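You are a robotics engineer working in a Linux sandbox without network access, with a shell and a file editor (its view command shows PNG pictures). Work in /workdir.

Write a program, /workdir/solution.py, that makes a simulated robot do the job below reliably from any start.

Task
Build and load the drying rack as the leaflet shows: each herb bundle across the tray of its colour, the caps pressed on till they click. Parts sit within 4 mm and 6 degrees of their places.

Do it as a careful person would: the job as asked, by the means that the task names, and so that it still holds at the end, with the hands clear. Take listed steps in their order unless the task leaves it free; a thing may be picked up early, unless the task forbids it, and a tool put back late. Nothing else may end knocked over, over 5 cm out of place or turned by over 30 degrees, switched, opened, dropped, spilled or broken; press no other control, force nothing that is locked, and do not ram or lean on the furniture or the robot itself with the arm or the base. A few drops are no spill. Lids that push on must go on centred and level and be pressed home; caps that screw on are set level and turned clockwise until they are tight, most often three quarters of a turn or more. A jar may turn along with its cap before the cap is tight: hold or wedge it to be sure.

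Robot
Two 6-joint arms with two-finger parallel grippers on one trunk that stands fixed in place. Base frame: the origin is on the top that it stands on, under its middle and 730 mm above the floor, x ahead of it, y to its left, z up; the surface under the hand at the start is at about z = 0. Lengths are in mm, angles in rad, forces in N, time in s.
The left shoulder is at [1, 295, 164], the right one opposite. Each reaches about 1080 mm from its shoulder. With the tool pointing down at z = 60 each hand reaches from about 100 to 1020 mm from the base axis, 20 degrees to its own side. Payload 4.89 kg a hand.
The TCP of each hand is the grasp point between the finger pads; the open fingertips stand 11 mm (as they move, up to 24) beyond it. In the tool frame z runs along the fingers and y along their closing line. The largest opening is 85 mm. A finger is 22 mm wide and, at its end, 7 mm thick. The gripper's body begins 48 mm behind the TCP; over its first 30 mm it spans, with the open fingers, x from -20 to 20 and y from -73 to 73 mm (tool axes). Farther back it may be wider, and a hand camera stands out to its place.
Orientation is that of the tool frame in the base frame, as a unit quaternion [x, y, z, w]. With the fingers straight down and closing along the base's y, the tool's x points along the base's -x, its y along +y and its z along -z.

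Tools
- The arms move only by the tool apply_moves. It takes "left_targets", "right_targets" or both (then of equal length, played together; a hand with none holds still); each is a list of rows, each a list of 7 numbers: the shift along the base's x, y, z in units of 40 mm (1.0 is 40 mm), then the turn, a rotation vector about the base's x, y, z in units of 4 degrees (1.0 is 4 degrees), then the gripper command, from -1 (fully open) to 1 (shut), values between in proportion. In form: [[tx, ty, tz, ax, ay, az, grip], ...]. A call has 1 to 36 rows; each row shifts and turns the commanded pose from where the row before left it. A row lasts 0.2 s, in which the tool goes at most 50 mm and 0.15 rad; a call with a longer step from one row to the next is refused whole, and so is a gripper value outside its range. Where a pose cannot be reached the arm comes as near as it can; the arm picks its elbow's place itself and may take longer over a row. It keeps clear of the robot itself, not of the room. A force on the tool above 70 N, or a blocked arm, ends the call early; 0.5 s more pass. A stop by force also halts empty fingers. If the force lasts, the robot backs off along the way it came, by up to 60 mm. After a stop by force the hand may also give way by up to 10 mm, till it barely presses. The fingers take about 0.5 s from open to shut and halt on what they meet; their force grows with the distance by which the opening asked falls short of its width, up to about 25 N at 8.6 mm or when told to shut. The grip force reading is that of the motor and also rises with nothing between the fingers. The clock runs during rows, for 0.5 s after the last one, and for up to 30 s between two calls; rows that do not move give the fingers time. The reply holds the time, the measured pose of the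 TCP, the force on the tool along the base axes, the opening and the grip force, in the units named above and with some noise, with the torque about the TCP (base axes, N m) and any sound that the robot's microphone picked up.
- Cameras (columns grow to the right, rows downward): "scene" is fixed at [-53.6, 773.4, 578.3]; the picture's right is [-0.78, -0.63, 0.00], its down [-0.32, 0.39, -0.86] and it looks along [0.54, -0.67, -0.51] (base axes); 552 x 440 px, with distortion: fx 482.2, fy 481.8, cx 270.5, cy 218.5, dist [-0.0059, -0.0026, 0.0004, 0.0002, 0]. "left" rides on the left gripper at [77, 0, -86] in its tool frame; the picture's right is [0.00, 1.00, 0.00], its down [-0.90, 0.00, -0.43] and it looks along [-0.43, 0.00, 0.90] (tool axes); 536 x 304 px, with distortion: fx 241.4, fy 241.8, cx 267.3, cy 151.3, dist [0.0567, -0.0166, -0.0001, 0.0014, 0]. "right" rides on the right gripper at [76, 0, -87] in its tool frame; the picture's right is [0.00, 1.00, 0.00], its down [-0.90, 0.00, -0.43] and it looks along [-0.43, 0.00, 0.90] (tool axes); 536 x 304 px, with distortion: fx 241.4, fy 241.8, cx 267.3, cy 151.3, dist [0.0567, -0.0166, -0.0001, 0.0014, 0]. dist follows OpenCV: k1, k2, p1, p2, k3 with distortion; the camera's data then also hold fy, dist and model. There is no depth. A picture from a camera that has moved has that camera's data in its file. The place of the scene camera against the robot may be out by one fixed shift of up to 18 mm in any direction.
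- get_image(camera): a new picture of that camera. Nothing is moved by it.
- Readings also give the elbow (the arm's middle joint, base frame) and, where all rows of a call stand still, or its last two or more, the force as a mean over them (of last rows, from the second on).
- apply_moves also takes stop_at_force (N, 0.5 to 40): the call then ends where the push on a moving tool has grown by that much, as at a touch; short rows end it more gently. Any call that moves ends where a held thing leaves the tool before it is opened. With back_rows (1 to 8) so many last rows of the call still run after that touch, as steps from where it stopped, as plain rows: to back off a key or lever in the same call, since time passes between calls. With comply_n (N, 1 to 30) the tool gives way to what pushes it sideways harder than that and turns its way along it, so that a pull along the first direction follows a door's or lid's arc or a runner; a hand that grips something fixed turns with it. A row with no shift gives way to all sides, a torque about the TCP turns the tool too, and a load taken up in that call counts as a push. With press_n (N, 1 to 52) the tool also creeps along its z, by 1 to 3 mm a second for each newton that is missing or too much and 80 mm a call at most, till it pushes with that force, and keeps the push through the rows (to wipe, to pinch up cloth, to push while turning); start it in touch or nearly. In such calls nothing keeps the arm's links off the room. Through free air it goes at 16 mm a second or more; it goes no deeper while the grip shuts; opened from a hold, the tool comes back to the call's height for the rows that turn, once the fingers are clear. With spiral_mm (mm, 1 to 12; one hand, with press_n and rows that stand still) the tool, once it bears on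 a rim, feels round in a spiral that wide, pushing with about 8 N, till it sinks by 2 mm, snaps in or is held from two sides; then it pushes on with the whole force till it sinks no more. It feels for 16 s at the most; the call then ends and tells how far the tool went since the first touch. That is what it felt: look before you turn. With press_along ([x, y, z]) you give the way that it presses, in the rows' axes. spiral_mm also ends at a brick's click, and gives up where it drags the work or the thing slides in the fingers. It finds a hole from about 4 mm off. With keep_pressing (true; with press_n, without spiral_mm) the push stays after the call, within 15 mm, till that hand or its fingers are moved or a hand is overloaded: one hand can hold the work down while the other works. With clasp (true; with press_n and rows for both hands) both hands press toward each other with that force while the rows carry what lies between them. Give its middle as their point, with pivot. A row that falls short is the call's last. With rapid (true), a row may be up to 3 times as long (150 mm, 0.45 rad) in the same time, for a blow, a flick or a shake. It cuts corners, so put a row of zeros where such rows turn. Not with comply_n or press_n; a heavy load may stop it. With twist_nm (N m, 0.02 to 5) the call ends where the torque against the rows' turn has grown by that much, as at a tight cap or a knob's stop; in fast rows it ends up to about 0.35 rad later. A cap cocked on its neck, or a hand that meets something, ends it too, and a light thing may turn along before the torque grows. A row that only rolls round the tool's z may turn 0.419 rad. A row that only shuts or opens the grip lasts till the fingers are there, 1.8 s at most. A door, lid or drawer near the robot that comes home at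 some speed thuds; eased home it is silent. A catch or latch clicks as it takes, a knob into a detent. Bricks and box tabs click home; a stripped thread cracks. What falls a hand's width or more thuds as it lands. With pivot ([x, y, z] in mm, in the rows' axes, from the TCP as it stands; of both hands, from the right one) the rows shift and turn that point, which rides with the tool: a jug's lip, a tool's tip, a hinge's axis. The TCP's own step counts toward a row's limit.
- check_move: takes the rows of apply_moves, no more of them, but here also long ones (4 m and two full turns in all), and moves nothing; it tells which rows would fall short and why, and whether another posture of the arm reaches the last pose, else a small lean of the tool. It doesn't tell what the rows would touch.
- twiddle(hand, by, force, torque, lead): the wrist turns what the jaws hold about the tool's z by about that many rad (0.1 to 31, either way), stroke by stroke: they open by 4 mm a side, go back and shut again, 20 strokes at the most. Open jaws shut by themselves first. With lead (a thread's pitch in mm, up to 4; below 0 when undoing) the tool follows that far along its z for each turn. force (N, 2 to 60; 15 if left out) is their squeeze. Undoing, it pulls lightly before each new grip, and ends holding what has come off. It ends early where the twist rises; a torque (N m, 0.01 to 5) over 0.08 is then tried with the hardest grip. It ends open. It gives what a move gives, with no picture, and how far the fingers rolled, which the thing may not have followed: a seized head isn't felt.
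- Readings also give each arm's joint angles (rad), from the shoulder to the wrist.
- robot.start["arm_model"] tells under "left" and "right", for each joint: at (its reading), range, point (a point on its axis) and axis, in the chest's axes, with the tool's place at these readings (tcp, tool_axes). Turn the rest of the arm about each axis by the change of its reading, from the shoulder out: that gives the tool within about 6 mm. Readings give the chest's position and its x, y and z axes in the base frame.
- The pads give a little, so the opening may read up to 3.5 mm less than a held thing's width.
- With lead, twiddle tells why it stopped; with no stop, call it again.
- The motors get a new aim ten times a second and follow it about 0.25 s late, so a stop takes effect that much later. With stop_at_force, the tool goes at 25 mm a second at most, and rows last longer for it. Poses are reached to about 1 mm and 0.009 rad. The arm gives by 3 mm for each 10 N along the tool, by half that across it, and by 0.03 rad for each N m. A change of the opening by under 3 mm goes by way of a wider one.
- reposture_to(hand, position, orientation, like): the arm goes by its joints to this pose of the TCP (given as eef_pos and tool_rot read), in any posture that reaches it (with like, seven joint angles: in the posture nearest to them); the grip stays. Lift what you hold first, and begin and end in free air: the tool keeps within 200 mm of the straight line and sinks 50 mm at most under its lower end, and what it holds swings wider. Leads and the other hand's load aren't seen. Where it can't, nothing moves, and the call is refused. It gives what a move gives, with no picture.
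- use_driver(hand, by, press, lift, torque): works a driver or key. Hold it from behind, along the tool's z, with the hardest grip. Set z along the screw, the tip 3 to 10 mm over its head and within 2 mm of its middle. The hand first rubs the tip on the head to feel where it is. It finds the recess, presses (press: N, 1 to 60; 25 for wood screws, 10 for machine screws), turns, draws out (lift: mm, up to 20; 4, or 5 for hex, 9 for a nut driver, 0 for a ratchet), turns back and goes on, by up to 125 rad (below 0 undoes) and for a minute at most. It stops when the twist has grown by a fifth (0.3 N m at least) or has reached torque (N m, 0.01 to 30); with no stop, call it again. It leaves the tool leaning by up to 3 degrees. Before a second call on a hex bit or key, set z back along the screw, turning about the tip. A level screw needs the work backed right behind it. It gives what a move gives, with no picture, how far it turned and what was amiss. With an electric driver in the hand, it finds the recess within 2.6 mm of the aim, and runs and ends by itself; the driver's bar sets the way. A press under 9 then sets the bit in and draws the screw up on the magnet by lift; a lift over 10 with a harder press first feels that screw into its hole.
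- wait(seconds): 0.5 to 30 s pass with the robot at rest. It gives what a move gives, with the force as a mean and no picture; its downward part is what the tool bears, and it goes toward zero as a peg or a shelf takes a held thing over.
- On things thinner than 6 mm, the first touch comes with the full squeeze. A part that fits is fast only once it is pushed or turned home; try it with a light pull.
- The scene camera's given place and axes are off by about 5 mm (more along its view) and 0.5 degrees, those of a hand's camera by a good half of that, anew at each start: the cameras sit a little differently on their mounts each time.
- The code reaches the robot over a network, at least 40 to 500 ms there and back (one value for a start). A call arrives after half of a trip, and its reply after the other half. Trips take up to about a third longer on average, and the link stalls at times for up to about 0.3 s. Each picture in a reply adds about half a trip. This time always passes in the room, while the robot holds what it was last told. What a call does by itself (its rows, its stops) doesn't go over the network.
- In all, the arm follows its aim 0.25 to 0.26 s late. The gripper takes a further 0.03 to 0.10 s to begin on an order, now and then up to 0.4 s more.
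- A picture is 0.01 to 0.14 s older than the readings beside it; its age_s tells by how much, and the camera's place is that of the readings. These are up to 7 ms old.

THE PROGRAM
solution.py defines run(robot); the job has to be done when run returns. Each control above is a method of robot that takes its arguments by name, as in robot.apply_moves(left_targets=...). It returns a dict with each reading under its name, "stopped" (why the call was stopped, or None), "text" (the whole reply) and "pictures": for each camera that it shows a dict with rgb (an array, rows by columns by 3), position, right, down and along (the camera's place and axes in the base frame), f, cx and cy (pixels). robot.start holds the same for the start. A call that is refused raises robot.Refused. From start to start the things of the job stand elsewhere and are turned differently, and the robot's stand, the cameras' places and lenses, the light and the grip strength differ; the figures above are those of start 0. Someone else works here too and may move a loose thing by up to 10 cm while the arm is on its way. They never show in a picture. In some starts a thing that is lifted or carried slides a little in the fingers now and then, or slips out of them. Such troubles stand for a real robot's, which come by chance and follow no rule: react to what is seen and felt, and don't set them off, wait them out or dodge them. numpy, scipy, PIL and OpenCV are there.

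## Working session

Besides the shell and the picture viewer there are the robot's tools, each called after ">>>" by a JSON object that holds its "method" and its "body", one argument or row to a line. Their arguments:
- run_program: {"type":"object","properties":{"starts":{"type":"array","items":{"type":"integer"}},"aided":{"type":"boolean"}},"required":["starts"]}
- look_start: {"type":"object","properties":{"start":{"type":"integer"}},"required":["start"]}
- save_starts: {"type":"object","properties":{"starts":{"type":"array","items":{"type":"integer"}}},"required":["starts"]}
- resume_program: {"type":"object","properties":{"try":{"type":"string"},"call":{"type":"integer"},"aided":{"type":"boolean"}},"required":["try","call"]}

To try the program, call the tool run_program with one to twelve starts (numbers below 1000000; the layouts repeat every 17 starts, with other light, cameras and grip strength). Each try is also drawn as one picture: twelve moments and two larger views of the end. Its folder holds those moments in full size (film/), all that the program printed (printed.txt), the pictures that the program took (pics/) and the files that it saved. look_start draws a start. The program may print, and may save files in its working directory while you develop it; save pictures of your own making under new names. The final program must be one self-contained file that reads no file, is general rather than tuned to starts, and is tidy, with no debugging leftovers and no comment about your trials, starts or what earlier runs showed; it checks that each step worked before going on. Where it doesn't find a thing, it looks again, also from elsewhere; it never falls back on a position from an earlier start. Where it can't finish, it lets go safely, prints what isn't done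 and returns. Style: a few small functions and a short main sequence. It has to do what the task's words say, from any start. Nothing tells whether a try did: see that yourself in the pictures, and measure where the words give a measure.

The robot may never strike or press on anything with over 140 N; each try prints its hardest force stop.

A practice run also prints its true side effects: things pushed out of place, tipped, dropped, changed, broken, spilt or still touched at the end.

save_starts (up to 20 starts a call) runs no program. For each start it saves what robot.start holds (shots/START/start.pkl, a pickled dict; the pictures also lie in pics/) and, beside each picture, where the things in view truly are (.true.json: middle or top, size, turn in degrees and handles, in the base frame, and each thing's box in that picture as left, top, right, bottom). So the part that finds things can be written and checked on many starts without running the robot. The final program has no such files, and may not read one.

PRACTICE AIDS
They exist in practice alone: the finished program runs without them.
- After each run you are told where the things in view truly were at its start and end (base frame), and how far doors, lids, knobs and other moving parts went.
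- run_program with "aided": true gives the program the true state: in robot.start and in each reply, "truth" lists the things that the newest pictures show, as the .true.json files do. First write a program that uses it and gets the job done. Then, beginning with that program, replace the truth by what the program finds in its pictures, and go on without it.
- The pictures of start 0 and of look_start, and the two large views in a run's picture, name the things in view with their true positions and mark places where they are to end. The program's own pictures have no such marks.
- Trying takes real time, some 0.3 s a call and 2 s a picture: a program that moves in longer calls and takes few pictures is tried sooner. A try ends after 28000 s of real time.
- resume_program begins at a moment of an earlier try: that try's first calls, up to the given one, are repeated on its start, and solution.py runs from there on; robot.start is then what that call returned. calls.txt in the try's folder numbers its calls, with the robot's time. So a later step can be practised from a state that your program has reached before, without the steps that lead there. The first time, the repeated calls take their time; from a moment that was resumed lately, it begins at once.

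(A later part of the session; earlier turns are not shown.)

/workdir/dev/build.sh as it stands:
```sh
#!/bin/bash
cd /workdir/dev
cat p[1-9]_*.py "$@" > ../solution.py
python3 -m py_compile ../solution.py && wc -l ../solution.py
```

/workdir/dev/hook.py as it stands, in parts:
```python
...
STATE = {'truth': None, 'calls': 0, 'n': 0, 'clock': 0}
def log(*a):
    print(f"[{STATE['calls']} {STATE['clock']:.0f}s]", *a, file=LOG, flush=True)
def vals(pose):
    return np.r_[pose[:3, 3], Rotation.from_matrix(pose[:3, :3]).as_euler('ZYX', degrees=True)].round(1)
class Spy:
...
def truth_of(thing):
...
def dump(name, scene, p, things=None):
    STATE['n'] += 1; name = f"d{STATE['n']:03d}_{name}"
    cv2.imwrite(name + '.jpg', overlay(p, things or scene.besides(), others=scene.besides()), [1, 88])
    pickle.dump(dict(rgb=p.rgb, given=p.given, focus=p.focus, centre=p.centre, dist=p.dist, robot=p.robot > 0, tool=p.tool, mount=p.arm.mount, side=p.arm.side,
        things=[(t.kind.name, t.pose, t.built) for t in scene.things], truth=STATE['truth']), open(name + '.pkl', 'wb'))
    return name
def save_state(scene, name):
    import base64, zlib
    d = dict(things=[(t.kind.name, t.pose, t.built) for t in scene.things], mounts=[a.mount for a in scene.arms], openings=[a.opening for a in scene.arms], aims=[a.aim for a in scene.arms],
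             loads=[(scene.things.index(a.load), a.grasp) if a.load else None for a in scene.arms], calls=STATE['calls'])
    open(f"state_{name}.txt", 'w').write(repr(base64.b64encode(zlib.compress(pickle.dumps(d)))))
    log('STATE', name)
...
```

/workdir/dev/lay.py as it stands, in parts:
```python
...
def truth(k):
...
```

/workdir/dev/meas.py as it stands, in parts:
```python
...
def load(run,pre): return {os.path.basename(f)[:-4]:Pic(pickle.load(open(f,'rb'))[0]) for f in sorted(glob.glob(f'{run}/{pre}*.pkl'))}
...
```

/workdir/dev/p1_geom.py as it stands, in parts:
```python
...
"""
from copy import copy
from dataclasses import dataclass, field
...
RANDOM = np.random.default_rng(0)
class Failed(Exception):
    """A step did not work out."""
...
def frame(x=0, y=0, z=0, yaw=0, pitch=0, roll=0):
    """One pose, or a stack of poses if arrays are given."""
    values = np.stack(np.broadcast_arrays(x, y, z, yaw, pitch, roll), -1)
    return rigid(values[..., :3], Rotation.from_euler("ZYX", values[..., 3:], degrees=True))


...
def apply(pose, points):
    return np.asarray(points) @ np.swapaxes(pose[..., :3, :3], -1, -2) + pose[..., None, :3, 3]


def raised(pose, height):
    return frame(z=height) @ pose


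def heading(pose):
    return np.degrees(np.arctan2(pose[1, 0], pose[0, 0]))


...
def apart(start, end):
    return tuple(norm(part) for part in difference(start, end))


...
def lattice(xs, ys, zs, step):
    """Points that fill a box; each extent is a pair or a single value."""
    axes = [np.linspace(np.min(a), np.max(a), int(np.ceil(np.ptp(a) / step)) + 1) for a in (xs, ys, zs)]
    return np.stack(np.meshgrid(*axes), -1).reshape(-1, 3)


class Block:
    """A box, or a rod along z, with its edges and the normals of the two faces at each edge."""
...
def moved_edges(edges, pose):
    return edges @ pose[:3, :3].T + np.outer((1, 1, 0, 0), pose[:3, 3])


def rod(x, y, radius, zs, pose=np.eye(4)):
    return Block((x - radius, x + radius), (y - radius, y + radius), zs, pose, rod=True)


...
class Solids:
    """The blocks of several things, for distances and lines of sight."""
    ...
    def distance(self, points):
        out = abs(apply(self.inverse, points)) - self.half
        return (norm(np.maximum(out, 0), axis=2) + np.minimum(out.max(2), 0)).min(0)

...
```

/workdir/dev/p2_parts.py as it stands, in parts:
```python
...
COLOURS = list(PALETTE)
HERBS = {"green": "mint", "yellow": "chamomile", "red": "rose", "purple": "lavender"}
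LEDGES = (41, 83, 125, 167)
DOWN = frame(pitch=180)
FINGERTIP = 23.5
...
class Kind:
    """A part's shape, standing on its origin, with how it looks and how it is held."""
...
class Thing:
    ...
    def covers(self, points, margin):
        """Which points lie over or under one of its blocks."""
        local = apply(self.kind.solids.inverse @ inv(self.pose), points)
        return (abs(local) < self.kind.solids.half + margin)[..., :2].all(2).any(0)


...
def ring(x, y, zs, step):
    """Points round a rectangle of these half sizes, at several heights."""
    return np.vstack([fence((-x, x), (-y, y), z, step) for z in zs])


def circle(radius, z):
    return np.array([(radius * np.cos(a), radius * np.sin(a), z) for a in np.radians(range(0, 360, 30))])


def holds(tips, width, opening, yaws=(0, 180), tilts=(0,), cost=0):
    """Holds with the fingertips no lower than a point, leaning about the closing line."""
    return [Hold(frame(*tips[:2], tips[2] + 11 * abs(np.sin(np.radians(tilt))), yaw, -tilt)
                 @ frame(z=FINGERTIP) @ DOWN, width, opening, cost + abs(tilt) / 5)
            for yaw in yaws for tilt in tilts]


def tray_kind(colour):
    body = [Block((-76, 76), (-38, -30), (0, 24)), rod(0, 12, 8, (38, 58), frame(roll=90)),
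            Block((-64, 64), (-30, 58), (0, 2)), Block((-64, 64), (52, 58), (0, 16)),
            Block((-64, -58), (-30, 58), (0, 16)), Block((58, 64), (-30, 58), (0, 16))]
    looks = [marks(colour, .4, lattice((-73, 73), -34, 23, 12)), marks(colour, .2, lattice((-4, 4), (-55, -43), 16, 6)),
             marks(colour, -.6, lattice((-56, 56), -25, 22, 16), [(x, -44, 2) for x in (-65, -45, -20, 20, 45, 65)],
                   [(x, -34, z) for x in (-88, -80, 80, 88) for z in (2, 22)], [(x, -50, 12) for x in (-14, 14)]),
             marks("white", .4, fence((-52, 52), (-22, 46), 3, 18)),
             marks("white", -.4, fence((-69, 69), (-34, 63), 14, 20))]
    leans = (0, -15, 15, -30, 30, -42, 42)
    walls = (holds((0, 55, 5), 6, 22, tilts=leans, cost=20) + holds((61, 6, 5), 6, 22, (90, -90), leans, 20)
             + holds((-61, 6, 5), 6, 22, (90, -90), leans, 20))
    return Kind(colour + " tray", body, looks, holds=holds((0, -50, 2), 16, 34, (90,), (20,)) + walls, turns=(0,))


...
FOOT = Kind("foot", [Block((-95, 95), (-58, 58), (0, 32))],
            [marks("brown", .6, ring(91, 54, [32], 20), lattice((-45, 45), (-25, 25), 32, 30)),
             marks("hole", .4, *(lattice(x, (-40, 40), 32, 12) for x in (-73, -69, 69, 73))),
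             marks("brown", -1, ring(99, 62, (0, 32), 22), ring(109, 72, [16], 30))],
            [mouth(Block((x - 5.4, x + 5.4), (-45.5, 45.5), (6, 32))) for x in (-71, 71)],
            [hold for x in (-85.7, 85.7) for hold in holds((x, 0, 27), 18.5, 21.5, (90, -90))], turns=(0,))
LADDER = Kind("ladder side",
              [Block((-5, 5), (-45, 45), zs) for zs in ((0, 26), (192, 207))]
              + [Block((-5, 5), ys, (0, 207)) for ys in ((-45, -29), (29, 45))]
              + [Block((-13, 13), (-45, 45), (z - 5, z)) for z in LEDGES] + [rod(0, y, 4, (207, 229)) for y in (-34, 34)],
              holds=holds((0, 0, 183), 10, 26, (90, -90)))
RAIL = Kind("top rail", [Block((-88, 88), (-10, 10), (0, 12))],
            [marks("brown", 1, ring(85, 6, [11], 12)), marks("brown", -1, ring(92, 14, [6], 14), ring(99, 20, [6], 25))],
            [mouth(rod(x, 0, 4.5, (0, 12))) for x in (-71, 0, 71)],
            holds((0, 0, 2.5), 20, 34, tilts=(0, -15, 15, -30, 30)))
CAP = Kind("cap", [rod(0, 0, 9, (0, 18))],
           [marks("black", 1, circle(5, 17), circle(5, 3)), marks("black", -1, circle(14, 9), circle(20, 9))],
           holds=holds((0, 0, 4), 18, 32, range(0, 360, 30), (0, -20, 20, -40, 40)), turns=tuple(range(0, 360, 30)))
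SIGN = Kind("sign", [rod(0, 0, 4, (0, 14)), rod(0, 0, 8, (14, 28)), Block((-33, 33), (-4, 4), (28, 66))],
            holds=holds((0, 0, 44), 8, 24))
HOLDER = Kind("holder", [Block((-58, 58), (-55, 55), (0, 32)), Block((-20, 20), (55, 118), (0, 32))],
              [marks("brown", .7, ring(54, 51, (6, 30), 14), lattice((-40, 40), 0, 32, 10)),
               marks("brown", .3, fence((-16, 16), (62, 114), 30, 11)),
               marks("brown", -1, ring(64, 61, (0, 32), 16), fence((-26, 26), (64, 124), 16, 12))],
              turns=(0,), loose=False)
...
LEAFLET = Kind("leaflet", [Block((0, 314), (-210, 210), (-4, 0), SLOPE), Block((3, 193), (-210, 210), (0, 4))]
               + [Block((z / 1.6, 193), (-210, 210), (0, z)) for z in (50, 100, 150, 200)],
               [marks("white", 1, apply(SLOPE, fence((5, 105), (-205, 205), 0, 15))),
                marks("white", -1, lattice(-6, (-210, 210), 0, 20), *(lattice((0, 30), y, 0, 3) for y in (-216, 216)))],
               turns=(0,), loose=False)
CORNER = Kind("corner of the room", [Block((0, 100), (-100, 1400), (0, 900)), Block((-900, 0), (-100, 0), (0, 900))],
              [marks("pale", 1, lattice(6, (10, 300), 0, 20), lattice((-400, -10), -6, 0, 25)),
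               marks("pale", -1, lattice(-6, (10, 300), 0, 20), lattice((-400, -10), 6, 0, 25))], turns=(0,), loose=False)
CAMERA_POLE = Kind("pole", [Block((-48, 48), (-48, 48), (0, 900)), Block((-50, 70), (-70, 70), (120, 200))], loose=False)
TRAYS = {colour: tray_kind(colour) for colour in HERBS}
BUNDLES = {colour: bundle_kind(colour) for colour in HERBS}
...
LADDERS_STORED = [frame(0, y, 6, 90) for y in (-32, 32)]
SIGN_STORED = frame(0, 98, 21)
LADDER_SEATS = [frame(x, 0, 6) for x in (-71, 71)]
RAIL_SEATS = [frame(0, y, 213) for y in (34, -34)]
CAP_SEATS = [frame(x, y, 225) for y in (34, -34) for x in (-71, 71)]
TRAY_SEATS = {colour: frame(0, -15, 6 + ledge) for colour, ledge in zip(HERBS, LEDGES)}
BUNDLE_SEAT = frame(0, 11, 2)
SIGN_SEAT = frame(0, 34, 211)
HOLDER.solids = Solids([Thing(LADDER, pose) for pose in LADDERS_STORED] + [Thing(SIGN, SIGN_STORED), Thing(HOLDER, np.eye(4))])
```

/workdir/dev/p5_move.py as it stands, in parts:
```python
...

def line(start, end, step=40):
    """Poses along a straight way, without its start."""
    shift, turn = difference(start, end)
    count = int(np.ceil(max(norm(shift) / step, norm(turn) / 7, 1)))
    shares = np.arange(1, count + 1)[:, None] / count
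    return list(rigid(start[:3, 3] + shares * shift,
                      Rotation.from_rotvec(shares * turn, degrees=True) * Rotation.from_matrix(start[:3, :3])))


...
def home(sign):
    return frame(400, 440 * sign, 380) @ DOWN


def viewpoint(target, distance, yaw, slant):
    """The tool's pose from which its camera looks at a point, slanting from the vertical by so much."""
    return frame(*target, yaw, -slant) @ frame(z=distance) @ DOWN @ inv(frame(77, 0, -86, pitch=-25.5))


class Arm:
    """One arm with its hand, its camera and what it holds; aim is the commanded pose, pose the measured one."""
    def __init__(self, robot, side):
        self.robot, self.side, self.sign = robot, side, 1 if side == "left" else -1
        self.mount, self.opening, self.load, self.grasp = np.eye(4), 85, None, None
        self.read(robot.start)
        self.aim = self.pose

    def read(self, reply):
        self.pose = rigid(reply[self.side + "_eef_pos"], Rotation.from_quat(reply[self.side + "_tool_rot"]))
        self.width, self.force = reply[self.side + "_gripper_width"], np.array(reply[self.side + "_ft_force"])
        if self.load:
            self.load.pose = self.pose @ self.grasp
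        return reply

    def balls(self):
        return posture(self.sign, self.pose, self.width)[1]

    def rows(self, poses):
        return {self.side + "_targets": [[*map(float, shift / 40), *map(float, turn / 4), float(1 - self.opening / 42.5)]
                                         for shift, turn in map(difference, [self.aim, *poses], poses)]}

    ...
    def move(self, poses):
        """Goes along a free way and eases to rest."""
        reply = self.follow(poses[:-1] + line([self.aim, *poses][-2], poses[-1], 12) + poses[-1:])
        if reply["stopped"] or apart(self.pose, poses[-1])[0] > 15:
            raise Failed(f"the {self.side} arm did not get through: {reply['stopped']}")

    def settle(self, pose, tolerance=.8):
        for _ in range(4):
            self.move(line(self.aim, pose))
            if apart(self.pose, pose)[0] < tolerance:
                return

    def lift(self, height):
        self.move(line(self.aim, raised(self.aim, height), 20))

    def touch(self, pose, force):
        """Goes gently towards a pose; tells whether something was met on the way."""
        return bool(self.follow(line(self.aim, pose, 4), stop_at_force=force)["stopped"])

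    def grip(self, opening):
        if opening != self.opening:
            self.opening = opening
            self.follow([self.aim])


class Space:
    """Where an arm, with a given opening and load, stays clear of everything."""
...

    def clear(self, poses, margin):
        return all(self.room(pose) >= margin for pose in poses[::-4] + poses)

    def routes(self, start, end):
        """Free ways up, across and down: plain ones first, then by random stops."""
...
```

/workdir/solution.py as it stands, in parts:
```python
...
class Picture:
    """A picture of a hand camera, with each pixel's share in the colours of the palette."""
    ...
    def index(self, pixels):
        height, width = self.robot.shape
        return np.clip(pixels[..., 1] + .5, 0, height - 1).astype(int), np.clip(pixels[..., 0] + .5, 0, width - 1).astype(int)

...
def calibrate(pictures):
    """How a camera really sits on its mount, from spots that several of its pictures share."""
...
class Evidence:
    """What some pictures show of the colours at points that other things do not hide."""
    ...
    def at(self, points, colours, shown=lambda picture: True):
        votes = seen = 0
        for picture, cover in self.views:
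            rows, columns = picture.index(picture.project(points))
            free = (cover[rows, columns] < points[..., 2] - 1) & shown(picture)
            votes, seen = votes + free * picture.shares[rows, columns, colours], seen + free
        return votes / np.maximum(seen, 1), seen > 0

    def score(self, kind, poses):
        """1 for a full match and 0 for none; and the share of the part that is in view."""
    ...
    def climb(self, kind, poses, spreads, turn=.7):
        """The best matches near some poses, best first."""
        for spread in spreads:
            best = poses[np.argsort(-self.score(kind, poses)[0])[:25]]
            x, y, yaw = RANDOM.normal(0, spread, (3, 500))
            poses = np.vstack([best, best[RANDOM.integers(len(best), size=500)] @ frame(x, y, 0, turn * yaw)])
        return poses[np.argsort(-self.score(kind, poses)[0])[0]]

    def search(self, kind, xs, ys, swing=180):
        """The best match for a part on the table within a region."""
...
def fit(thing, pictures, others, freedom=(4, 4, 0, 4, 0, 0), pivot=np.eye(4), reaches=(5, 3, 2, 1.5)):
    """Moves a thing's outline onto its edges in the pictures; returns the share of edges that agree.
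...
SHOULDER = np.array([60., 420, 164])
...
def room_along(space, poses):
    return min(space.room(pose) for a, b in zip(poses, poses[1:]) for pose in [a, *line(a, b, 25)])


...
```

View /tmp/a.png

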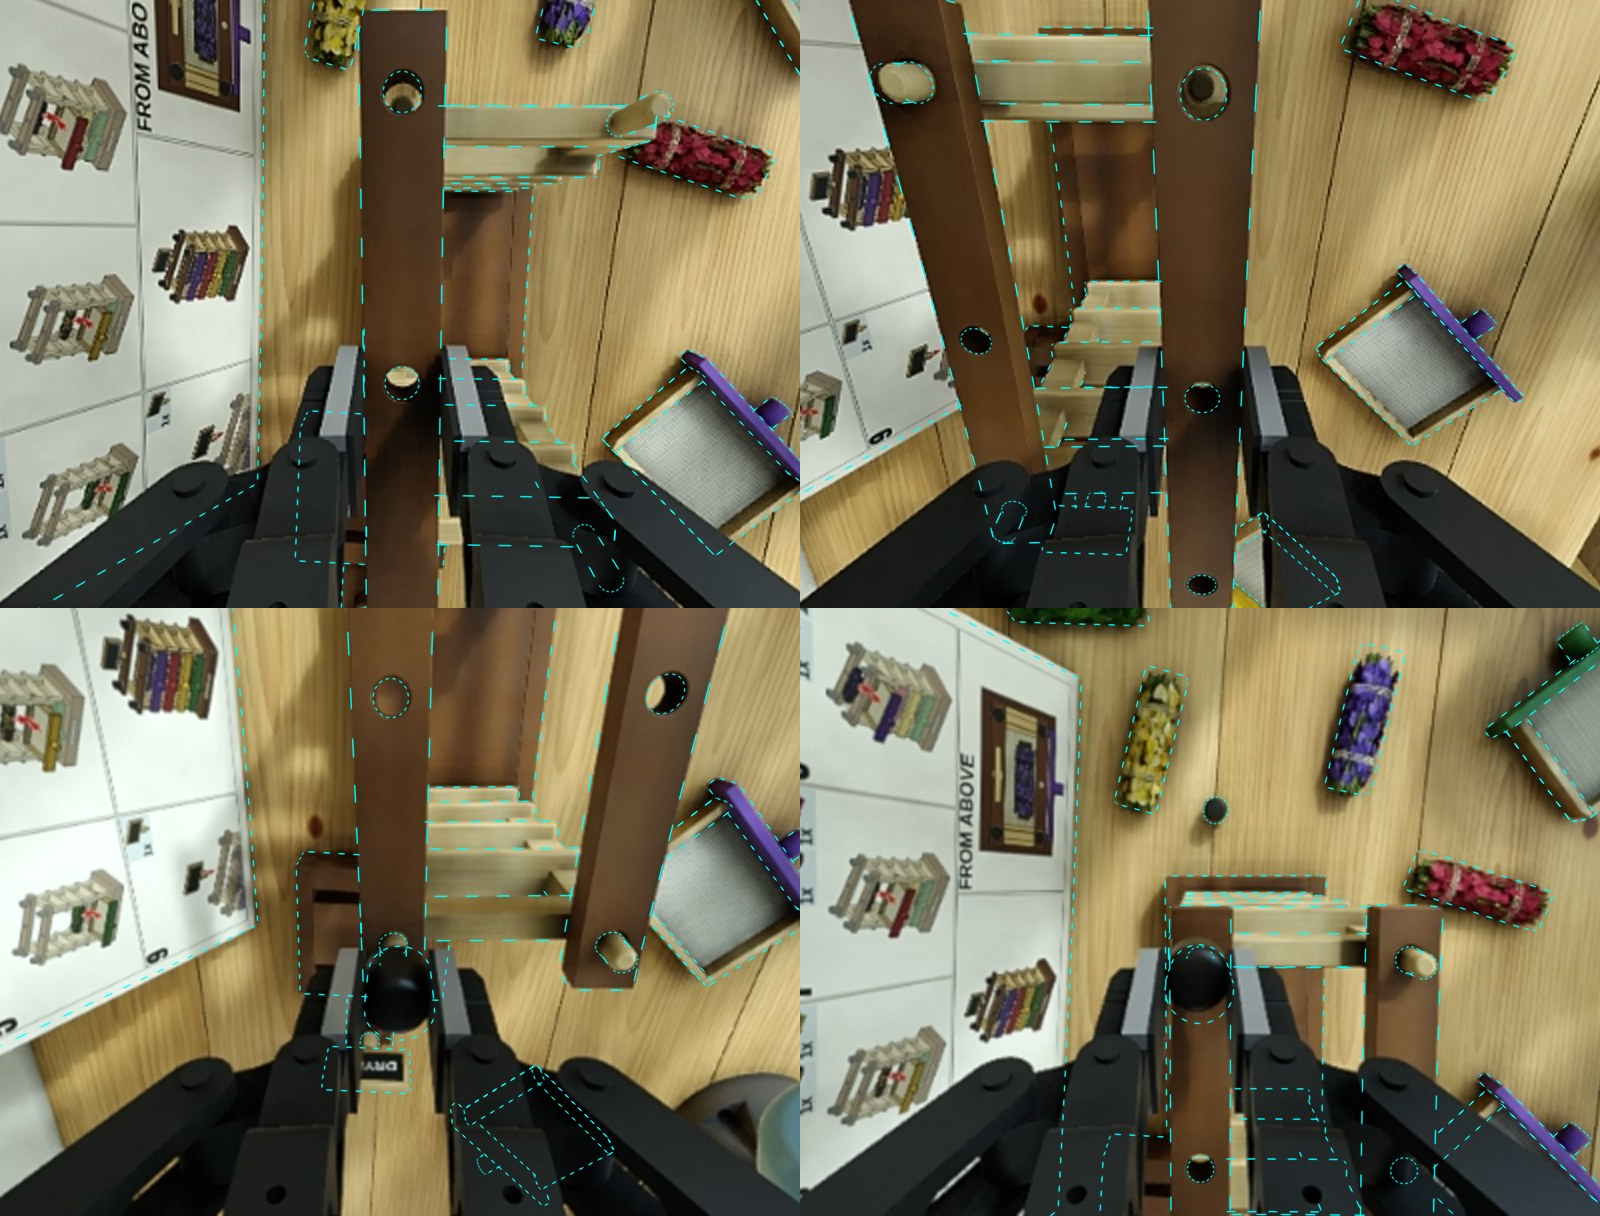

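```bash
cd /workdir/dev; python3 - <<'E'
s=open('p2_parts.py').read()
s=s.replace('CAP = Kind("cap", [rod(0, 0, 9, (0, 18))],','CAP = Kind("cap", [rod(0, 0, 9, (0, 15)), rod(0, 0, 6.5, (15, 18))],')
s=s.replace('''+ [Block((-13, 13), (-45, 45), (z - 5, z)) for z in LEDGES] + [rod(0, y, 4, (207, 229)) for y in (-34, 34)],''',
'''+ [Block((-13, 13), (-45, 45), (z - 5, z)) for z in LEDGES]
              + [rod(0, y, radius, zs) for y in (-34, 34) for radius, zs in ((4, (207, 225)), (2.7, (225, 229)))],''')
s=s.replace('holds((0, -50, 2), 16, 34, (90,), (20,)) + walls','holds((0, -50, 2), 16, 34, (90,), (20, 28)) + walls')
open('p2_parts.py','w').write(s)
s=open('p5_move.py').read()
s=s.replace('''self.load, self.grasp = np.eye(4), 85, None, None''','''self.load, self.grasp, self.sounds = np.eye(4), 85, None, None, []''')
s=s.replace('''        if self.load:
            self.load.pose''','''        self.sounds += re.findall(r"\\b(snap|click|pop)\\b", "".join(re.findall("heard:.*", reply["text"])))
        if self.load:
            self.load.pose''')
open('p5_move.py','w').write(s)
s=open('p1_geom.py').read()
s=s.replace("from copy import copy","import re\nfrom copy import copy")
open('p1_geom.py','w').write(s)
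E
cat > p6_scene.py <<'E'
# ---------------------------------------------------------------- the scene

class Scene:
    """The arms, and what is known of the things on the table."""

    def __init__(self, robot):
        self.robot, self.arms = robot, [Arm(robot, "right"), Arm(robot, "left")]
        kinds = [CORNER, LEAFLET, *TRAYS.values(), *BUNDLES.values(), FOOT, RAIL, RAIL, HOLDER, *[CAP] * 4]
        self.things = [Thing(CAMERA_POLE, np.eye(4)), *map(Thing, kinds)]
        self.corner, self.foot = self.the(CORNER), self.the(FOOT)

    def the(self, kind):
        return next(thing for thing in self.things if thing.kind is kind and not thing.built)

    def besides(self, *things):
        return [thing for thing in self.things if thing.pose is not None and thing not in things]

    def built(self):
        return [thing for thing in self.things if thing.built]

    def other(self, arm):
        return self.arms[self.arms.index(arm) - 1]

    def table(self):
        x, y = self.corner.pose[:2, 3]
        return (40, x - 8), (y + 8, y + 1192)

    def travel(self, arm, goal):
        space = Space(arm, arm.opening, self.besides(arm.load), self.other(arm), arm.load, arm.grasp)
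        for route in islice(space.routes(arm.aim, goal), 6):
            outline = route[::-(len(route) // 36 + 1)][::-1]
            if "fall short" not in self.robot.check_move(**arm.rows(outline))["text"]:
                return arm.move(route)
        raise Failed(f"the {arm.side} arm has no free way")

    def park(self, arm):
        if apart(arm.pose, home(arm.sign))[0] > 15:
            self.travel(arm, home(arm.sign))

    def go(self, arm, goal):
        self.park(self.other(arm))
        self.travel(arm, goal)

    def picture(self, arm):
        data = self.robot.get_image(camera=arm.side)["pictures"][arm.side]
        return Picture(data, arm, np.vstack([each.balls() for each in self.arms]))

    def view(self, arm, pose):
        arm.grip(85)
        self.go(arm, pose)
        return self.picture(arm)

    def overview(self, arm, swing=0):
        """Pictures of one arm's half of the table from above."""
        stations = ((500, 400, 0), (380, 430, -80), (420, 200, -80), (280, 120, -150))
        return [self.view(arm, viewpoint((x, y * arm.sign, 0), 450, (yaw + swing) * arm.sign, 0)) for x, y, yaw in stations]

    def views_of(self, arm, targets, distance, slants):
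        """Pictures of some poses' origins, each looking along that pose's x as far as there is room."""
        space = Space(arm, 85, self.besides())
        for target in targets:
            poses = (viewpoint(target[:3, 3], distance + more, heading(target) + swing, slant)
                     for slant in slants for more in (0, 70) for swing in (0, -30, 30))
            for pose in islice((pose for pose in poses if space.room(pose) > 20), 1):
                yield self.view(arm, pose)

    def find(self, thing, pictures, region=None):
        """Searches a region, or else checks a thing's known place; tells whether the pictures show it there."""
        kind, others = thing.kind, self.besides(thing)
        if len(kind.marks):
            evidence = Evidence(pictures, others)
            pose = evidence.search(kind, *region) if region else evidence.climb(kind, thing.pose[None], (2, 1, .5))
            (score,), (seen,) = evidence.score(kind, pose[None])
            if score < .45 or seen < .5:
                return False
            thing.pose = pose
        return kind in BUNDLES.values() or fit(thing, pictures, others, reaches=(4, 3, 2, 1.5)) > .3 or kind is CAP

    def find_furniture(self, pictures):
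        x, y, _ = lattice((650, 850), (-850, -450), 0, 6).T
        self.corner.pose = Evidence(pictures, self.besides()).climb(CORNER, frame(x, y), (4, 2, 1), turn=.1)
        x, y, _ = apply(self.corner.pose, lattice((-330, -150), (250, 950), 0, 8)).T
        guesses = frame(x, y, 0, RANDOM.uniform(-10, 10, len(x)))
        self.the(LEAFLET).pose = Evidence(pictures, self.besides()).climb(LEAFLET, guesses, (12, 7, 4, 2, 1), turn=.3)

    def find_lost(self, pictures):
        """Searches for all things whose place is unknown, with more pictures from elsewhere if need be."""
        for swing in (40, -20, 80, None):
            for thing in [thing for thing in self.things if thing.pose is None]:
                if self.find(thing, pictures, self.table()) and thing.kind is HOLDER:
                    self.things += [Thing(LADDER, thing.pose @ place) for place in LADDERS_STORED]
                    self.things += [Thing(SIGN, thing.pose @ SIGN_STORED)]
            lost = [thing.kind.name for thing in self.things if thing.pose is None]
            if not lost:
                return
            if swing is None:
                raise Failed(f"not found: {', '.join(lost)}")
            pictures = [picture for arm in self.arms for picture in self.overview(arm, swing)]

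    def find_front(self, pictures):
        """Turns the foot's pose so that the face with the label is its front."""
        def brownness(pose):
            def faces(picture):
                _, y, z = apply(inv(pose), [picture.pose[:3, 3]])[0]
                return -58 - y > .3 * z

            label = apply(pose, lattice((-28, 28), -58, (14, 18), 4))
            votes, seen = Evidence(pictures, self.besides(self.foot)).at(label, COLOURS.index("brown"), faces)
            return np.where(seen, votes, .6).mean()

        self.foot.pose = min((self.foot.pose @ frame(yaw=yaw) for yaw in (0, 180)), key=brownness)

    def survey(self):
        """Finds everything from above, then looks closely all round the foot, which also tunes the cameras."""
        for arm in self.arms:
            arm.lift(380 - arm.pose[2, 3])
        taken = {arm: self.overview(arm) for arm in self.arms}
        for arm in self.arms:
            arm.mount = calibrate(taken[arm])
        self.find_furniture(sum(taken.values(), []))
        self.find_lost(sum(taken.values(), []))
        faces = [self.foot.pose @ frame(0, 0, 16, yaw) @ frame(-50) for yaw in (0, 90, 180, 270)]
        for arm in self.arms[::-1]:
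            taken[arm] += self.views_of(arm, faces, 230, (35, 20, 5))
            arm.mount = calibrate(taken[arm])
        fit(self.foot, sum(taken.values(), []), self.besides(self.foot))
        self.find_front(sum(taken.values(), []))

    def survey_again(self):
        """Checks where the loose parts lie, and finds those that are elsewhere now."""
        pictures = [picture for arm in self.arms for picture in self.overview(arm)]
        for thing in self.besides(*self.built(), *(arm.load for arm in self.arms)):
            if thing.kind.loose and len(thing.kind.marks) and not self.find(thing, pictures):
                thing.pose = None
        self.find_lost(pictures)

    def measure_rack(self, picture):
        """Moves all that is built to where a picture shows it."""
        parts = [(inv(self.foot.pose) @ thing.pose, thing.kind) for thing in self.built() if thing.kind not in BUNDLES.values()]
        rack = Thing(Kind("rack", [block.moved(place) for place, kind in parts for block in kind.blocks],
                          lines=[moved_edges(edges, place) for place, kind in parts for edges in kind.lines]), self.foot.pose)
        agreement = fit(rack, [picture], self.besides(*self.built()), (2, 2, 0, 2, 0, 0))
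        shift = rack.pose @ inv(self.foot.pose)
        for thing in self.built():
            thing.pose = shift @ thing.pose
        return agreement


E
cat > p7_hand.py <<'E'
# ---------------------------------------------------------------- handling

HOVER = 70


@dataclass
class Plan:
    """Which arm takes a part by which hold, and the part's last poses on the way to its place."""
    arm: Arm
    hold: Hold
    way: np.ndarray


def from_above(pose, height=45):
    return np.array([raised(pose, height), pose])


def choose(arms, thing, ways, things, holds=None):
    """The most comfortable plan for bringing a part along one of some ways among other things, or None."""
    space = cache(lambda arm, opening: Space(arm, opening, things))

    @cache
    def room_to_take(arm, hold):
        take = thing.pose @ hold.pose
        if min(space(arm, hold.opening).room(take), space(arm, 85).room(raised(take, HOVER))) < 1:
            return 0
        return space(arm, hold.opening).room_along(from_above(take, HOVER))

    def effort(plan):
        base = SHOULDER[:2] * (1, plan.arm.sign)
        return (plan.hold.cost + sum(norm(pose[:2, 3] - base) for pose in (thing.pose, plan.way[-1])) / 40
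                + np.arccos(np.clip(thing.pose[:3, 0] @ plan.way[-1, :3, 0], -1, 1)))

    plans = [Plan(arm, hold, way @ frame(yaw=turn)) for arm in arms for hold in holds or thing.kind.holds
             if room_to_take(arm, hold) >= 1 for way in ways for turn in thing.kind.turns]
    rated = ((plan, space(plan.arm, plan.hold.opening).room_along(plan.way @ plan.hold.pose)) for plan in sorted(plans, key=effort))
    costs = [(effort(plan) + sum(60 / (2 + min(each, 12)) for each in (room, room_to_take(plan.arm, plan.hold))), plan)
             for plan, room in islice(((plan, room) for plan, room in rated if room >= 1), 25)]
    return min(costs, key=lambda pair: pair[0])[1] if costs else None


def grasp(scene, thing, plan):
    """Looks at a part from close by and closes the fingers on it."""
    arm, hold = plan.arm, plan.hold
    if not scene.find(thing, [scene.view(arm, raised(thing.pose @ hold.pose, HOVER))]):
        raise Failed(f"the {thing.kind.name} is not where it was")
    take = thing.pose @ hold.pose
    arm.grip(hold.opening)
    arm.settle(raised(take, 32))
    if arm.touch(take, 5):
        raise Failed(f"the fingers met something at the {thing.kind.name}")
    arm.settle(take)
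    arm.grip(0)
    if abs(arm.width - hold.width) > 5:
        release(arm, hold.opening)
        raise Failed(f"the fingers did not get the {thing.kind.name}")
    arm.load, arm.grasp = thing, inv(hold.pose)


def release(arm, opening):
    arm.load = None
    arm.grip(opening)


def carry(scene, thing, plan):
    """Picks a part up and takes it to the start of its way."""
    grasp(scene, thing, plan)
    plan.arm.lift(HOVER)
    scene.go(plan.arm, plan.way[0] @ plan.hold.pose)


def measure_load(scene, arm, picture):
    """Finds how a part lies in the fingers, which let it slide between them only."""
    agreement = fit(arm.load, [picture], scene.besides(arm.load), (2, .3, 1, .2, 1.5, .2), inv(arm.grasp))
    arm.grasp = inv(arm.pose) @ arm.load.pose
    return agreement


def align(scene, arm, place):
    """Holds a part at a place in the foot's frame, and measures both it and the rack in one picture."""
    arm.settle(scene.foot.pose @ place @ inv(arm.grasp))
    picture = scene.picture(arm)
    scene.measure_rack(picture)
    measure_load(scene, arm, picture)
    arm.settle(scene.foot.pose @ place @ inv(arm.grasp))


def set_down(plan):
    """Lowers a carried part until it rests, lets go and rises."""
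    arm, thing, goal = plan.arm, plan.arm.load, plan.way[-1]
    arm.settle(raised(goal, 22) @ inv(arm.grasp))
    arm.touch(raised(goal, -1) @ inv(arm.grasp), 3)
    if thing.pose[2, 3] > goal[2, 3] + 8:
        raise Failed(f"something is under the {thing.kind.name}")
    release(arm, plan.hold.opening)
    thing.pose = frame(*thing.pose[:2, 3], goal[2, 3], heading(thing.pose))
    arm.lift(HOVER)


def free_spots(scene, thing, near, avoid=()):
    """Places on the table with room for a thing, the nearest to a pose first."""
    (_, far), (right, left) = scene.table()
    x, y, yaw = RANDOM.uniform((180, right + 100, -180), (far - 100, left - 100, 180), (2000, 3)).T
    solids = Solids([*scene.besides(thing), *avoid])
    for pose in sorted(frame(x, y, 0, yaw), key=lambda pose: sum(apart(pose, near))):
        if solids.distance(apply(pose, thing.kind.hull)).min() > 25:
            yield pose


def shift(scene, thing, spots):
    """Moves a thing to the first of some spots that it can be brought to."""
    for spot in islice(spots, 60):
        plan = choose(scene.arms, thing, [from_above(spot)], scene.besides(thing))
        if plan:
            carry(scene, thing, plan)
            return set_down(plan)
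    raise Failed(f"there is no place for the {thing.kind.name}")


def plan_for(scene, thing, ways, holds=None):
    """A plan for a part; a loose neighbour that keeps the fingers from it is moved first."""
    plan = choose(scene.arms, thing, ways, scene.besides(thing), holds)
    if plan:
        return plan
    loose = [other for other in scene.besides(thing, *scene.built()) if other.kind.loose and len(other.kind.marks)]
    for other in sorted(loose, key=lambda other: apart(thing.pose, other.pose)[0])[:3]:
        if choose(scene.arms, thing, ways, scene.besides(thing, other), holds):
            shift(scene, other, free_spots(scene, other, other.pose))
            return plan_for(scene, thing, ways, holds)
    raise Failed(f"the {thing.kind.name} is out of reach")


def thread(scene, kind, seat):
    """Brings a part over its seat, feels for the opening there and lowers the part into it."""
    thing, depth = scene.the(kind), DEPTHS[kind]
    plan = plan_for(scene, thing, [from_above(scene.foot.pose @ seat)])
    arm, seat = plan.arm, inv(scene.foot.pose) @ plan.way[-1]
    carry(scene, thing, plan)
    for count in range(36):
        if count % 6 == 0:
            align(scene, arm, raised(seat, depth + 6))
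        radius = .5 * np.sqrt(count)
        goal = scene.foot.pose @ seat @ frame(radius * np.cos(2.4 * count), radius * np.sin(2.4 * count))
        arm.settle(raised(goal, depth + 4) @ inv(arm.grasp))
        arm.touch(raised(goal, -3) @ inv(arm.grasp), 3)
        if thing.pose[2, 3] < seat[2, 3] + depth - 6:
            return plan, seat
        arm.lift(4)
    raise Failed(f"the {kind.name} does not go in")


E
cat > p8_job.py <<'E'
# ---------------------------------------------------------------- the job

def tray_way(foot, colour):
    return foot @ TRAY_SEATS[colour] @ frame(0, (-108, 0, 0), (6, 6, 0))


def loadable(scene, foot):
    """Whether an arm could slide every tray into a rack that stands there."""
    things = [thing for thing in scene.besides() if not thing.kind.loose or thing.kind is SIGN]
    things += [Thing(kind, foot @ seat) for kind, seats in SEATS.items() for seat in seats if kind is not SIGN]
    knob = TRAYS["green"].holds[0]
    return any(all(Space(arm, knob.opening, things).room_along(tray_way(foot, colour) @ knob.pose) > 8
                   and Space(arm, knob.opening, things, None, scene.the(TRAYS[colour]), inv(knob.pose)).room(
                       tray_way(foot, colour)[0] @ knob.pose) > 8 for colour in HERBS) for arm in scene.arms)


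def turning_place(scene):
    """Where the foot can be dragged and turned to face the robot, the ground that this sweeps, and what lies there."""
    foot = scene.foot
    options = []
    for x, y, _ in lattice((-150, 90), (-150, 150), 0, 15):
        moved = frame(x, y) @ foot.pose
        swept = np.vstack([apply(np.array(line(foot.pose, moved, 15)), ring(95, 58, [9], 15)).reshape(-1, 3)]
                          + [apply(moved @ frame(yaw=(0, 10, 20)), circle(radius, 9)).reshape(-1, 3) for radius in (70, 92, 113)])
        in_way = [thing for thing in scene.besides(foot) if thing.kind.solids.distance(apply(inv(thing.pose), swept)).min() < 7]
        if all(thing.kind.loose for thing in in_way):
            options.append((100 * len(in_way) + np.hypot(x, y), moved, in_way))
    for _, moved, in_way in sorted(options, key=lambda option: option[0]):
        if loadable(scene, frame(*moved[:2, 3], 0, -90)):
            return moved, in_way
    raise Failed("there is no room to turn the foot")


def place_foot(scene):
    """Step 1: the foot stays where it is, unless its front has no room for the trays."""
    foot = scene.foot
    if not loadable(scene, foot.pose):
        moved, in_way = turning_place(scene)
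        ground = [Thing(Kind("ground", [Block((-113, 113), (-113, 113), (0, 32))]), moved)]
        for thing in in_way:
            shift(scene, thing, free_spots(scene, thing, thing.pose, ground))
        turn = (90 - heading(moved)) % 360 - 180
        way = np.array([foot.pose, *moved @ frame(yaw=np.linspace(0, turn, 5))])
        plan = choose(scene.arms, foot, [way], scene.besides(foot))
        if not plan:
            raise Failed("the foot is out of reach")
        grasp(scene, foot, plan)
        plan.arm.move([pose @ plan.hold.pose for a, b in zip([foot.pose, *way[1:]], way[1:]) for pose in line(a, b, 8, 3)])
        release(plan.arm, plan.hold.opening)
        plan.arm.lift(HOVER)
        foot.pose = frame(*foot.pose[:2, 3], 0, heading(foot.pose))
        if not scene.find(foot, [scene.view(plan.arm, plan.arm.aim)]):
            raise Failed("the foot is not where it should be")
    foot.built = True


def mount(scene, kind, seat):
    """Steps 2, 3, 4 and 9: a part goes into or onto its seat."""
    plan, seat = thread(scene, kind, seat)
    arm, thing = plan.arm, plan.arm.load
    for force in (6, 10):
        if kind is not CAP or not clicked(arm):
            arm.touch(raised(arm.aim, -8), force)
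    if thing.pose[2, 3] > seat[2, 3] + 4:
        raise Failed(f"the {kind.name} is stuck above its seat")
    release(arm, plan.hold.opening)
    thing.pose, thing.built = scene.foot.pose @ seat, True
    arm.lift(HOVER)
    if kind is CAP and not clicked(arm):
        press_cap(scene, arm, thing)
    arm.sounds.clear()


def clicked(arm):
    return arm.sounds[-1:] in (["snap"], ["click"])


def press_cap(scene, arm, cap):
    """Presses on a cap with the shut fingertips until it clicks."""
    top = frame(*cap.pose[:2, 3], cap.pose[2, 3] + 18 + FINGERTIP, heading(arm.aim) + 180) @ DOWN
    arm.grip(0)
    arm.settle(raised(top, 15))
    for force in (8, 14, 22):
        if not clicked(arm):
            arm.touch(raised(top, -8), force)
    arm.lift(HOVER)


def workable(scene, tray, bundle, pose, colour):
    """Whether a tray that lay there could take its bundle and then be slid in by its knob."""
    others, moved = scene.besides(tray, bundle), Thing(tray.kind, pose)
    return (choose(scene.arms, moved, [tray_way(scene.foot.pose, colour)], others, tray.kind.holds[:2])
            and choose(scene.arms, bundle, [from_above(pose @ BUNDLE_SEAT)], [moved, *(other for other in others if other.built or not other.kind.loose)]))


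def bundle_offset(tray, bundle):
    offset = inv(tray.pose @ BUNDLE_SEAT) @ bundle.pose
    return norm(offset[:2, 3]), abs((heading(offset) + 90) % 180 - 90)


def fill_tray(scene, colour):
    """The bundle goes across the middle of its tray, which is first moved if it lies awkwardly."""
    tray, bundle = scene.the(TRAYS[colour]), scene.the(BUNDLES[colour])
    if not workable(scene, tray, bundle, tray.pose, colour):
        spots = islice(free_spots(scene, tray, scene.foot.pose @ frame(0, -160)), 200)
        shift(scene, tray, (spot for spot in spots if workable(scene, tray, bundle, spot, colour)))
    plan = plan_for(scene, bundle, [from_above(tray.pose @ BUNDLE_SEAT, 70)])
    seat = inv(tray.pose) @ plan.way[-1]
    carry(scene, bundle, plan)
    if not scene.find(tray, [scene.picture(plan.arm)]):
        raise Failed(f"the {tray.kind.name} is not where it was")
    plan.way = from_above(tray.pose @ seat)
    set_down(plan)
    pictures = [scene.view(plan.arm, plan.arm.aim)]
    if not (scene.find(tray, pictures) and scene.find(bundle, pictures)):
        raise Failed(f"the {bundle.kind.name} is not seen in its tray")
    log("bundle offset", bundle_offset(tray, bundle))


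def slide_in(scene, colour):
    """The filled tray goes by its knob onto its ledges."""
    tray, bundle = scene.the(TRAYS[colour]), scene.the(BUNDLES[colour])
    scene.things.remove(bundle)
    plan = plan_for(scene, tray, [tray_way(scene.foot.pose, colour)], tray.kind.holds[:2])
    arm, (outside, inside, seat) = plan.arm, inv(scene.foot.pose) @ plan.way
    carry(scene, tray, plan)
    align(scene, arm, outside)
    align(scene, arm, outside @ frame(y=12))
    if arm.touch(scene.foot.pose @ inside @ frame(y=-.5) @ inv(arm.grasp), 2.5) and apart(tray.pose, scene.foot.pose @ inside)[0] > 3:
        arm.move(line(arm.aim, scene.foot.pose @ outside @ inv(arm.grasp), 10))
        raise Failed(f"the {tray.kind.name} caught on the rack")
    arm.touch(raised(arm.aim, -7), 3)
    release(arm, plan.hold.opening)
    arm.move(line(arm.aim, frame(*scene.foot.pose[:3, 1] * -45) @ arm.aim, 15))
    scene.things.append(bundle)
    tray.pose, tray.built, bundle.pose, bundle.built = scene.foot.pose @ seat, True, scene.foot.pose @ seat @ BUNDLE_SEAT, True


def recover(scene):
    """Gets the hands free and clear, and looks at everything again."""
    for arm in scene.arms:
        if arm.pose[2, 3] < 300:
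            arm.lift(40)
    scene.survey_again()


def persist(scene, step, *arguments):
    for remaining in (2, 1, 0):
        try:
            return step(scene, *arguments)
        except Failed as trouble:
            if not remaining or any(arm.load for arm in scene.arms):
                raise
            print(f"Trying again: {trouble}")
            recover(scene)


def run(robot):
    scene = Scene(robot)
    try:
        scene.survey()
        persist(scene, place_foot)
        for kind in (LADDER, RAIL, CAP):
            for seat in SEATS[kind]:
                persist(scene, mount, kind, seat)
        for colour in HERBS:
            persist(scene, fill_tray, colour)
            persist(scene, slide_in, colour)
        persist(scene, mount, SIGN, *SEATS[SIGN])
        for arm in scene.arms:
            scene.park(arm)
        print("The rack is built and loaded.")
    except Failed as trouble:
        print(f"Not finished: {trouble}")
E
python3 - <<'E'
s=open('p2_parts.py').read()
a=s.index('LADDER_SEATS ='); b=s.index('TRAY_SEATS')
s=s[:a]+'''SEATS = {LADDER: [frame(x, 0, 6) for x in (-71, 71)], RAIL: [frame(0, y, 213) for y in (34, -34)],
         CAP: [frame(x, y, 225) for y in (34, -34) for x in (-71, 71)], SIGN: [frame(0, 34, 211)]}
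DEPTHS = {LADDER: 26, RAIL: 22, CAP: 10, SIGN: 14}
'''+s[b:]
s=s.replace("SIGN_SEAT = frame(0, 34, 211)\n","")
open('p2_parts.py','w').write(s)
s=open('p5_move.py').read()
s=s.replace("def line(start, end, step=40):","def line(start, end, step=40, swing=7):").replace("norm(turn) / 7, 1)","norm(turn) / swing, 1)")
s=s.replace('''    def clear(self''','''    def room_along(self, stops):
        return min(self.room(pose) for a, b in zip(stops, stops[1:]) for pose in [a, *line(a, b, 25)])

    def clear(self''')
open('p5_move.py','w').write(s)
E
cat > hook2.py <<'E'
SC = {}
def wrap(owner, name, after=None, before=None):
    get = (lambda: globals()[name]) if owner is None else (lambda: getattr(owner, name))
    inner = get()
    def outer(*a, **k):
        pre = before(*a, **k) if before else None
        r = inner(*a, **k)
        if after: after(r, pre, *a, **k)
        return r
    if owner is None: globals()[name] = outer
    else: setattr(owner, name, outer)
def _find(r, pre, scene, thing, pictures, region=None):
    if len(pictures) == 1 or not r or STATE['calls'] > 60:
        sc = ''
        if thing.pose is not None and len(thing.kind.marks): sc = np.round(Evidence(pictures, scene.besides(thing)).score(thing.kind, thing.pose[None]), 2).ravel().tolist()
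        if len(pictures) == 1 or region or not r:
            log('  find', thing.kind.name, 'OK' if r else 'NO', sc, round(STATE.get('agree', 0), 2), '' if thing.pose is None else f'{vals(thing.pose)[:4]} {truth_of(thing)}', dump('find', scene, pictures[0]) if len(pictures) == 1 else '')
wrap(Scene, 'find', _find)
wrap(None, 'fit', lambda r, *a, **k: STATE.update(agree=r))
wrap(Scene, 'measure_rack', lambda r, pre, scene, p: log('  rack', round(r, 2), vals(inv(pre) @ scene.foot.pose)[[0, 1, 3]], truth_of(scene.foot)), lambda scene, p: scene.foot.pose)
wrap(None, 'measure_load', lambda r, pre, scene, arm, p: log('  load', round(r, 2), vals(inv(pre) @ arm.load.pose), truth_of(arm.load), 'w', arm.width, dump('load', scene, p)), lambda scene, arm, p: arm.load.pose)
wrap(None, 'grasp', lambda r, pre, scene, t, plan: log('  grasp', t.kind.name, plan.arm.side, vals(plan.hold.pose)[:5], 'w', plan.arm.width))
def _touch(r, pre, arm, pose, force):
    if arm.load: log('  touch', force, r, vals(inv(SC['s'].foot.pose) @ arm.load.pose), arm.force, arm.width)
wrap(Arm, 'touch', _touch)
wrap(Scene, '__init__', lambda r, pre, scene, robot: SC.update(s=scene))
def _survey(r, pre, scene):
    log('survey', [vals(a.mount) for a in scene.arms], vals(scene.foot.pose), truth_of(scene.foot))
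wrap(Scene, 'survey', _survey)
def _step(scene, step, *a):
    name = '_'.join([step.__name__] + [x if isinstance(x, str) else x.name.replace(' ', '') for x in a if not isinstance(x, np.ndarray)])
    save_state(scene, f"{STATE['calls']}_{name}")
wrap(None, 'persist', None, _step)
_print = print
def print(*a, **k):
    if 'file' not in k: log('PRINT', *a)
    _print(*a, **k)
_run = run
def run(robot):
    t0 = time.time()
    try: _run(Spy(robot))
    except Exception: log(traceback.format_exc()); _print('CRASH')
    log('real time', time.time() - t0)
E
cat > offplan.py <<'E'
import sys,os; os.chdir('/tmp'); sys.path.insert(0,'/workdir/dev')
exec(open('/workdir/solution.py').read().split('# ======== development hook')[0])
import pickle,time
from lay import truth
np.set_printoptions(precision=0,suppress=True)
kinds={k.name:k for k in [CAMERA_POLE,CORNER,LEAFLET,FOOT,RAIL,HOLDER,CAP,LADDER,SIGN,*TRAYS.values(),*BUNDLES.values()]}
def make(k):
    class R: start=pickle.load(open(f'/workdir/shots/{k}/start.pkl','rb'))
    sc=Scene(R); th=[Thing(kinds[n],p) for n,p in pickle.load(open(f'/tmp/det{k}.pkl','rb'))]
    caps=[t for t in th if t.kind is CAP]; th=[t for t in th if t.kind is not CAP]
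    caps=[c for c in caps if not any(t.covers(c.pose[None,:3,3],3)[0] for t in th)][:4]
    sc.things=th+caps; sc.corner=sc.the(CORNER); sc.foot=sc.the(FOOT)
    if abs((heading(sc.foot.pose)-truth(k)[0]['yaw']+180)%360-180)>90: sc.foot.pose=sc.foot.pose@frame(yaw=180)
    for a in sc.arms: a.pose=a.aim=home(a.sign); a.width=85
    return sc
OUT=[]
def route(sc,arm,goal):
    o=sc.other(arm)
    if apart(o.pose,home(o.sign))[0]>15: route1(sc,o,home(o.sign))
    route1(sc,arm,goal)
def route1(sc,arm,goal):
    t0=time.time(); r=next(Space(arm,arm.opening,sc.besides(arm.load),sc.other(arm),arm.load,arm.grasp).routes(arm.aim,goal),None)
    if r is None: OUT.append('NOROUTE')
    elif len(r)>75 or time.time()-t0>3: OUT.append(f'(route {len(r)} {time.time()-t0:.0f}s)')
    arm.pose=arm.aim=goal
def carry(sc,t,plan):
    a=plan.arm; a.opening=85; route(sc,a,raised(t.pose@plan.hold.pose,HOVER)); a.opening=0; a.load,a.grasp=t,inv(plan.hold.pose)
    route(sc,a,plan.way[0]@plan.hold.pose); t.pose=plan.way[-1]; a.load=None; a.opening=plan.hold.opening
    a.pose=a.aim=raised(t.pose@plan.hold.pose,HOVER) if len(plan.way)==2 else plan.way[-1]@frame(y=-45)@plan.hold.pose
    OUT.append(t.kind.name[:3]+a.side[0].upper()+(f'{plan.hold.cost:.0f}' if plan.hold.cost else ''))
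def set_down(plan): OUT[-1]+='*'
for k in map(int,sys.argv[1:]):
    sc=make(k); OUT.clear(); t0=time.time()
    try:
        foot=sc.foot
        if not loadable(sc,foot.pose):
            moved,in_way=turning_place(sc); OUT.append(f'TURN{(moved-foot.pose)[:2,3]}')
            ground=[Thing(Kind("ground",[Block((-113,113),(-113,113),(0,32))]),moved)]
            for t in in_way: shift(sc,t,free_spots(sc,t,t.pose,ground))
            way=np.array([foot.pose,*moved@frame(yaw=np.linspace(0,(90-heading(moved))%360-180,5))]); plan=choose(sc.arms,foot,[way],sc.besides(foot)); OUT.append('foot'+(plan.arm.side if plan else 'NONE')); foot.pose=way[-1]
        foot.built=True
        def mnt(kind,seat):
            t=sc.the(kind); carry(sc,t,plan_for(sc,t,[from_above(foot.pose@seat)])); t.built=True
        for kind in (LADDER,RAIL,CAP):
            for seat in SEATS[kind]: mnt(kind,seat)
        for c in HERBS:
            tray,b=sc.the(TRAYS[c]),sc.the(BUNDLES[c])
            if not workable(sc,tray,b,tray.pose,c):
                spots=islice(free_spots(sc,tray,foot.pose@frame(0,-160)),200); shift(sc,tray,(s for s in spots if workable(sc,tray,b,s,c)))
            carry(sc,b,plan_for(sc,b,[from_above(tray.pose@BUNDLE_SEAT,70)])); sc.things.remove(b)
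            carry(sc,tray,plan_for(sc,tray,[tray_way(foot.pose,c)],tray.kind.holds[:2])); tray.built=True
        mnt(SIGN,SEATS[SIGN][0])
    except Failed as e: OUT.append(f'FAILED {e}')
    print(k,f'{time.time()-t0:.0f}s',' '.join(OUT),flush=True)
E
./build.sh hook.py hook2.py; (timeout 550 python3 offplan.py 0 1 2 3 4 5 6 7 8 > /tmp/o1 2>&1 & timeout 550 python3 offplan.py 9 10 11 12 13 14 15 16 > /tmp/o2 2>&1; wait); cat /tmp/o1 /tmp/o2
```

```text
1277 ../solution.py
0 4s FAILED there is no room to turn the foot
1 4s FAILED there is no room to turn the foot
2 3s FAILED there is no room to turn the foot
3 5s FAILED there is no room to turn the foot
4 3s FAILED there is no room to turn the foot
5 3s FAILED there is no room to turn the foot
6 3s FAILED there is no room to turn the foot
7 3s FAILED there is no room to turn the foot
8 3s FAILED there is no room to turn the foot
9 3s FAILED there is no room to turn the foot
10 5s FAILED there is no room to turn the foot
11 4s FAILED there is no room to turn the foot
12 4s FAILED there is no room to turn the foot
13 3s FAILED there is no room to turn the foot
14 3s FAILED there is no room to turn the foot
15 3s FAILED there is no room to turn the foot
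16 3s FAILED there is no room to turn the foot
```

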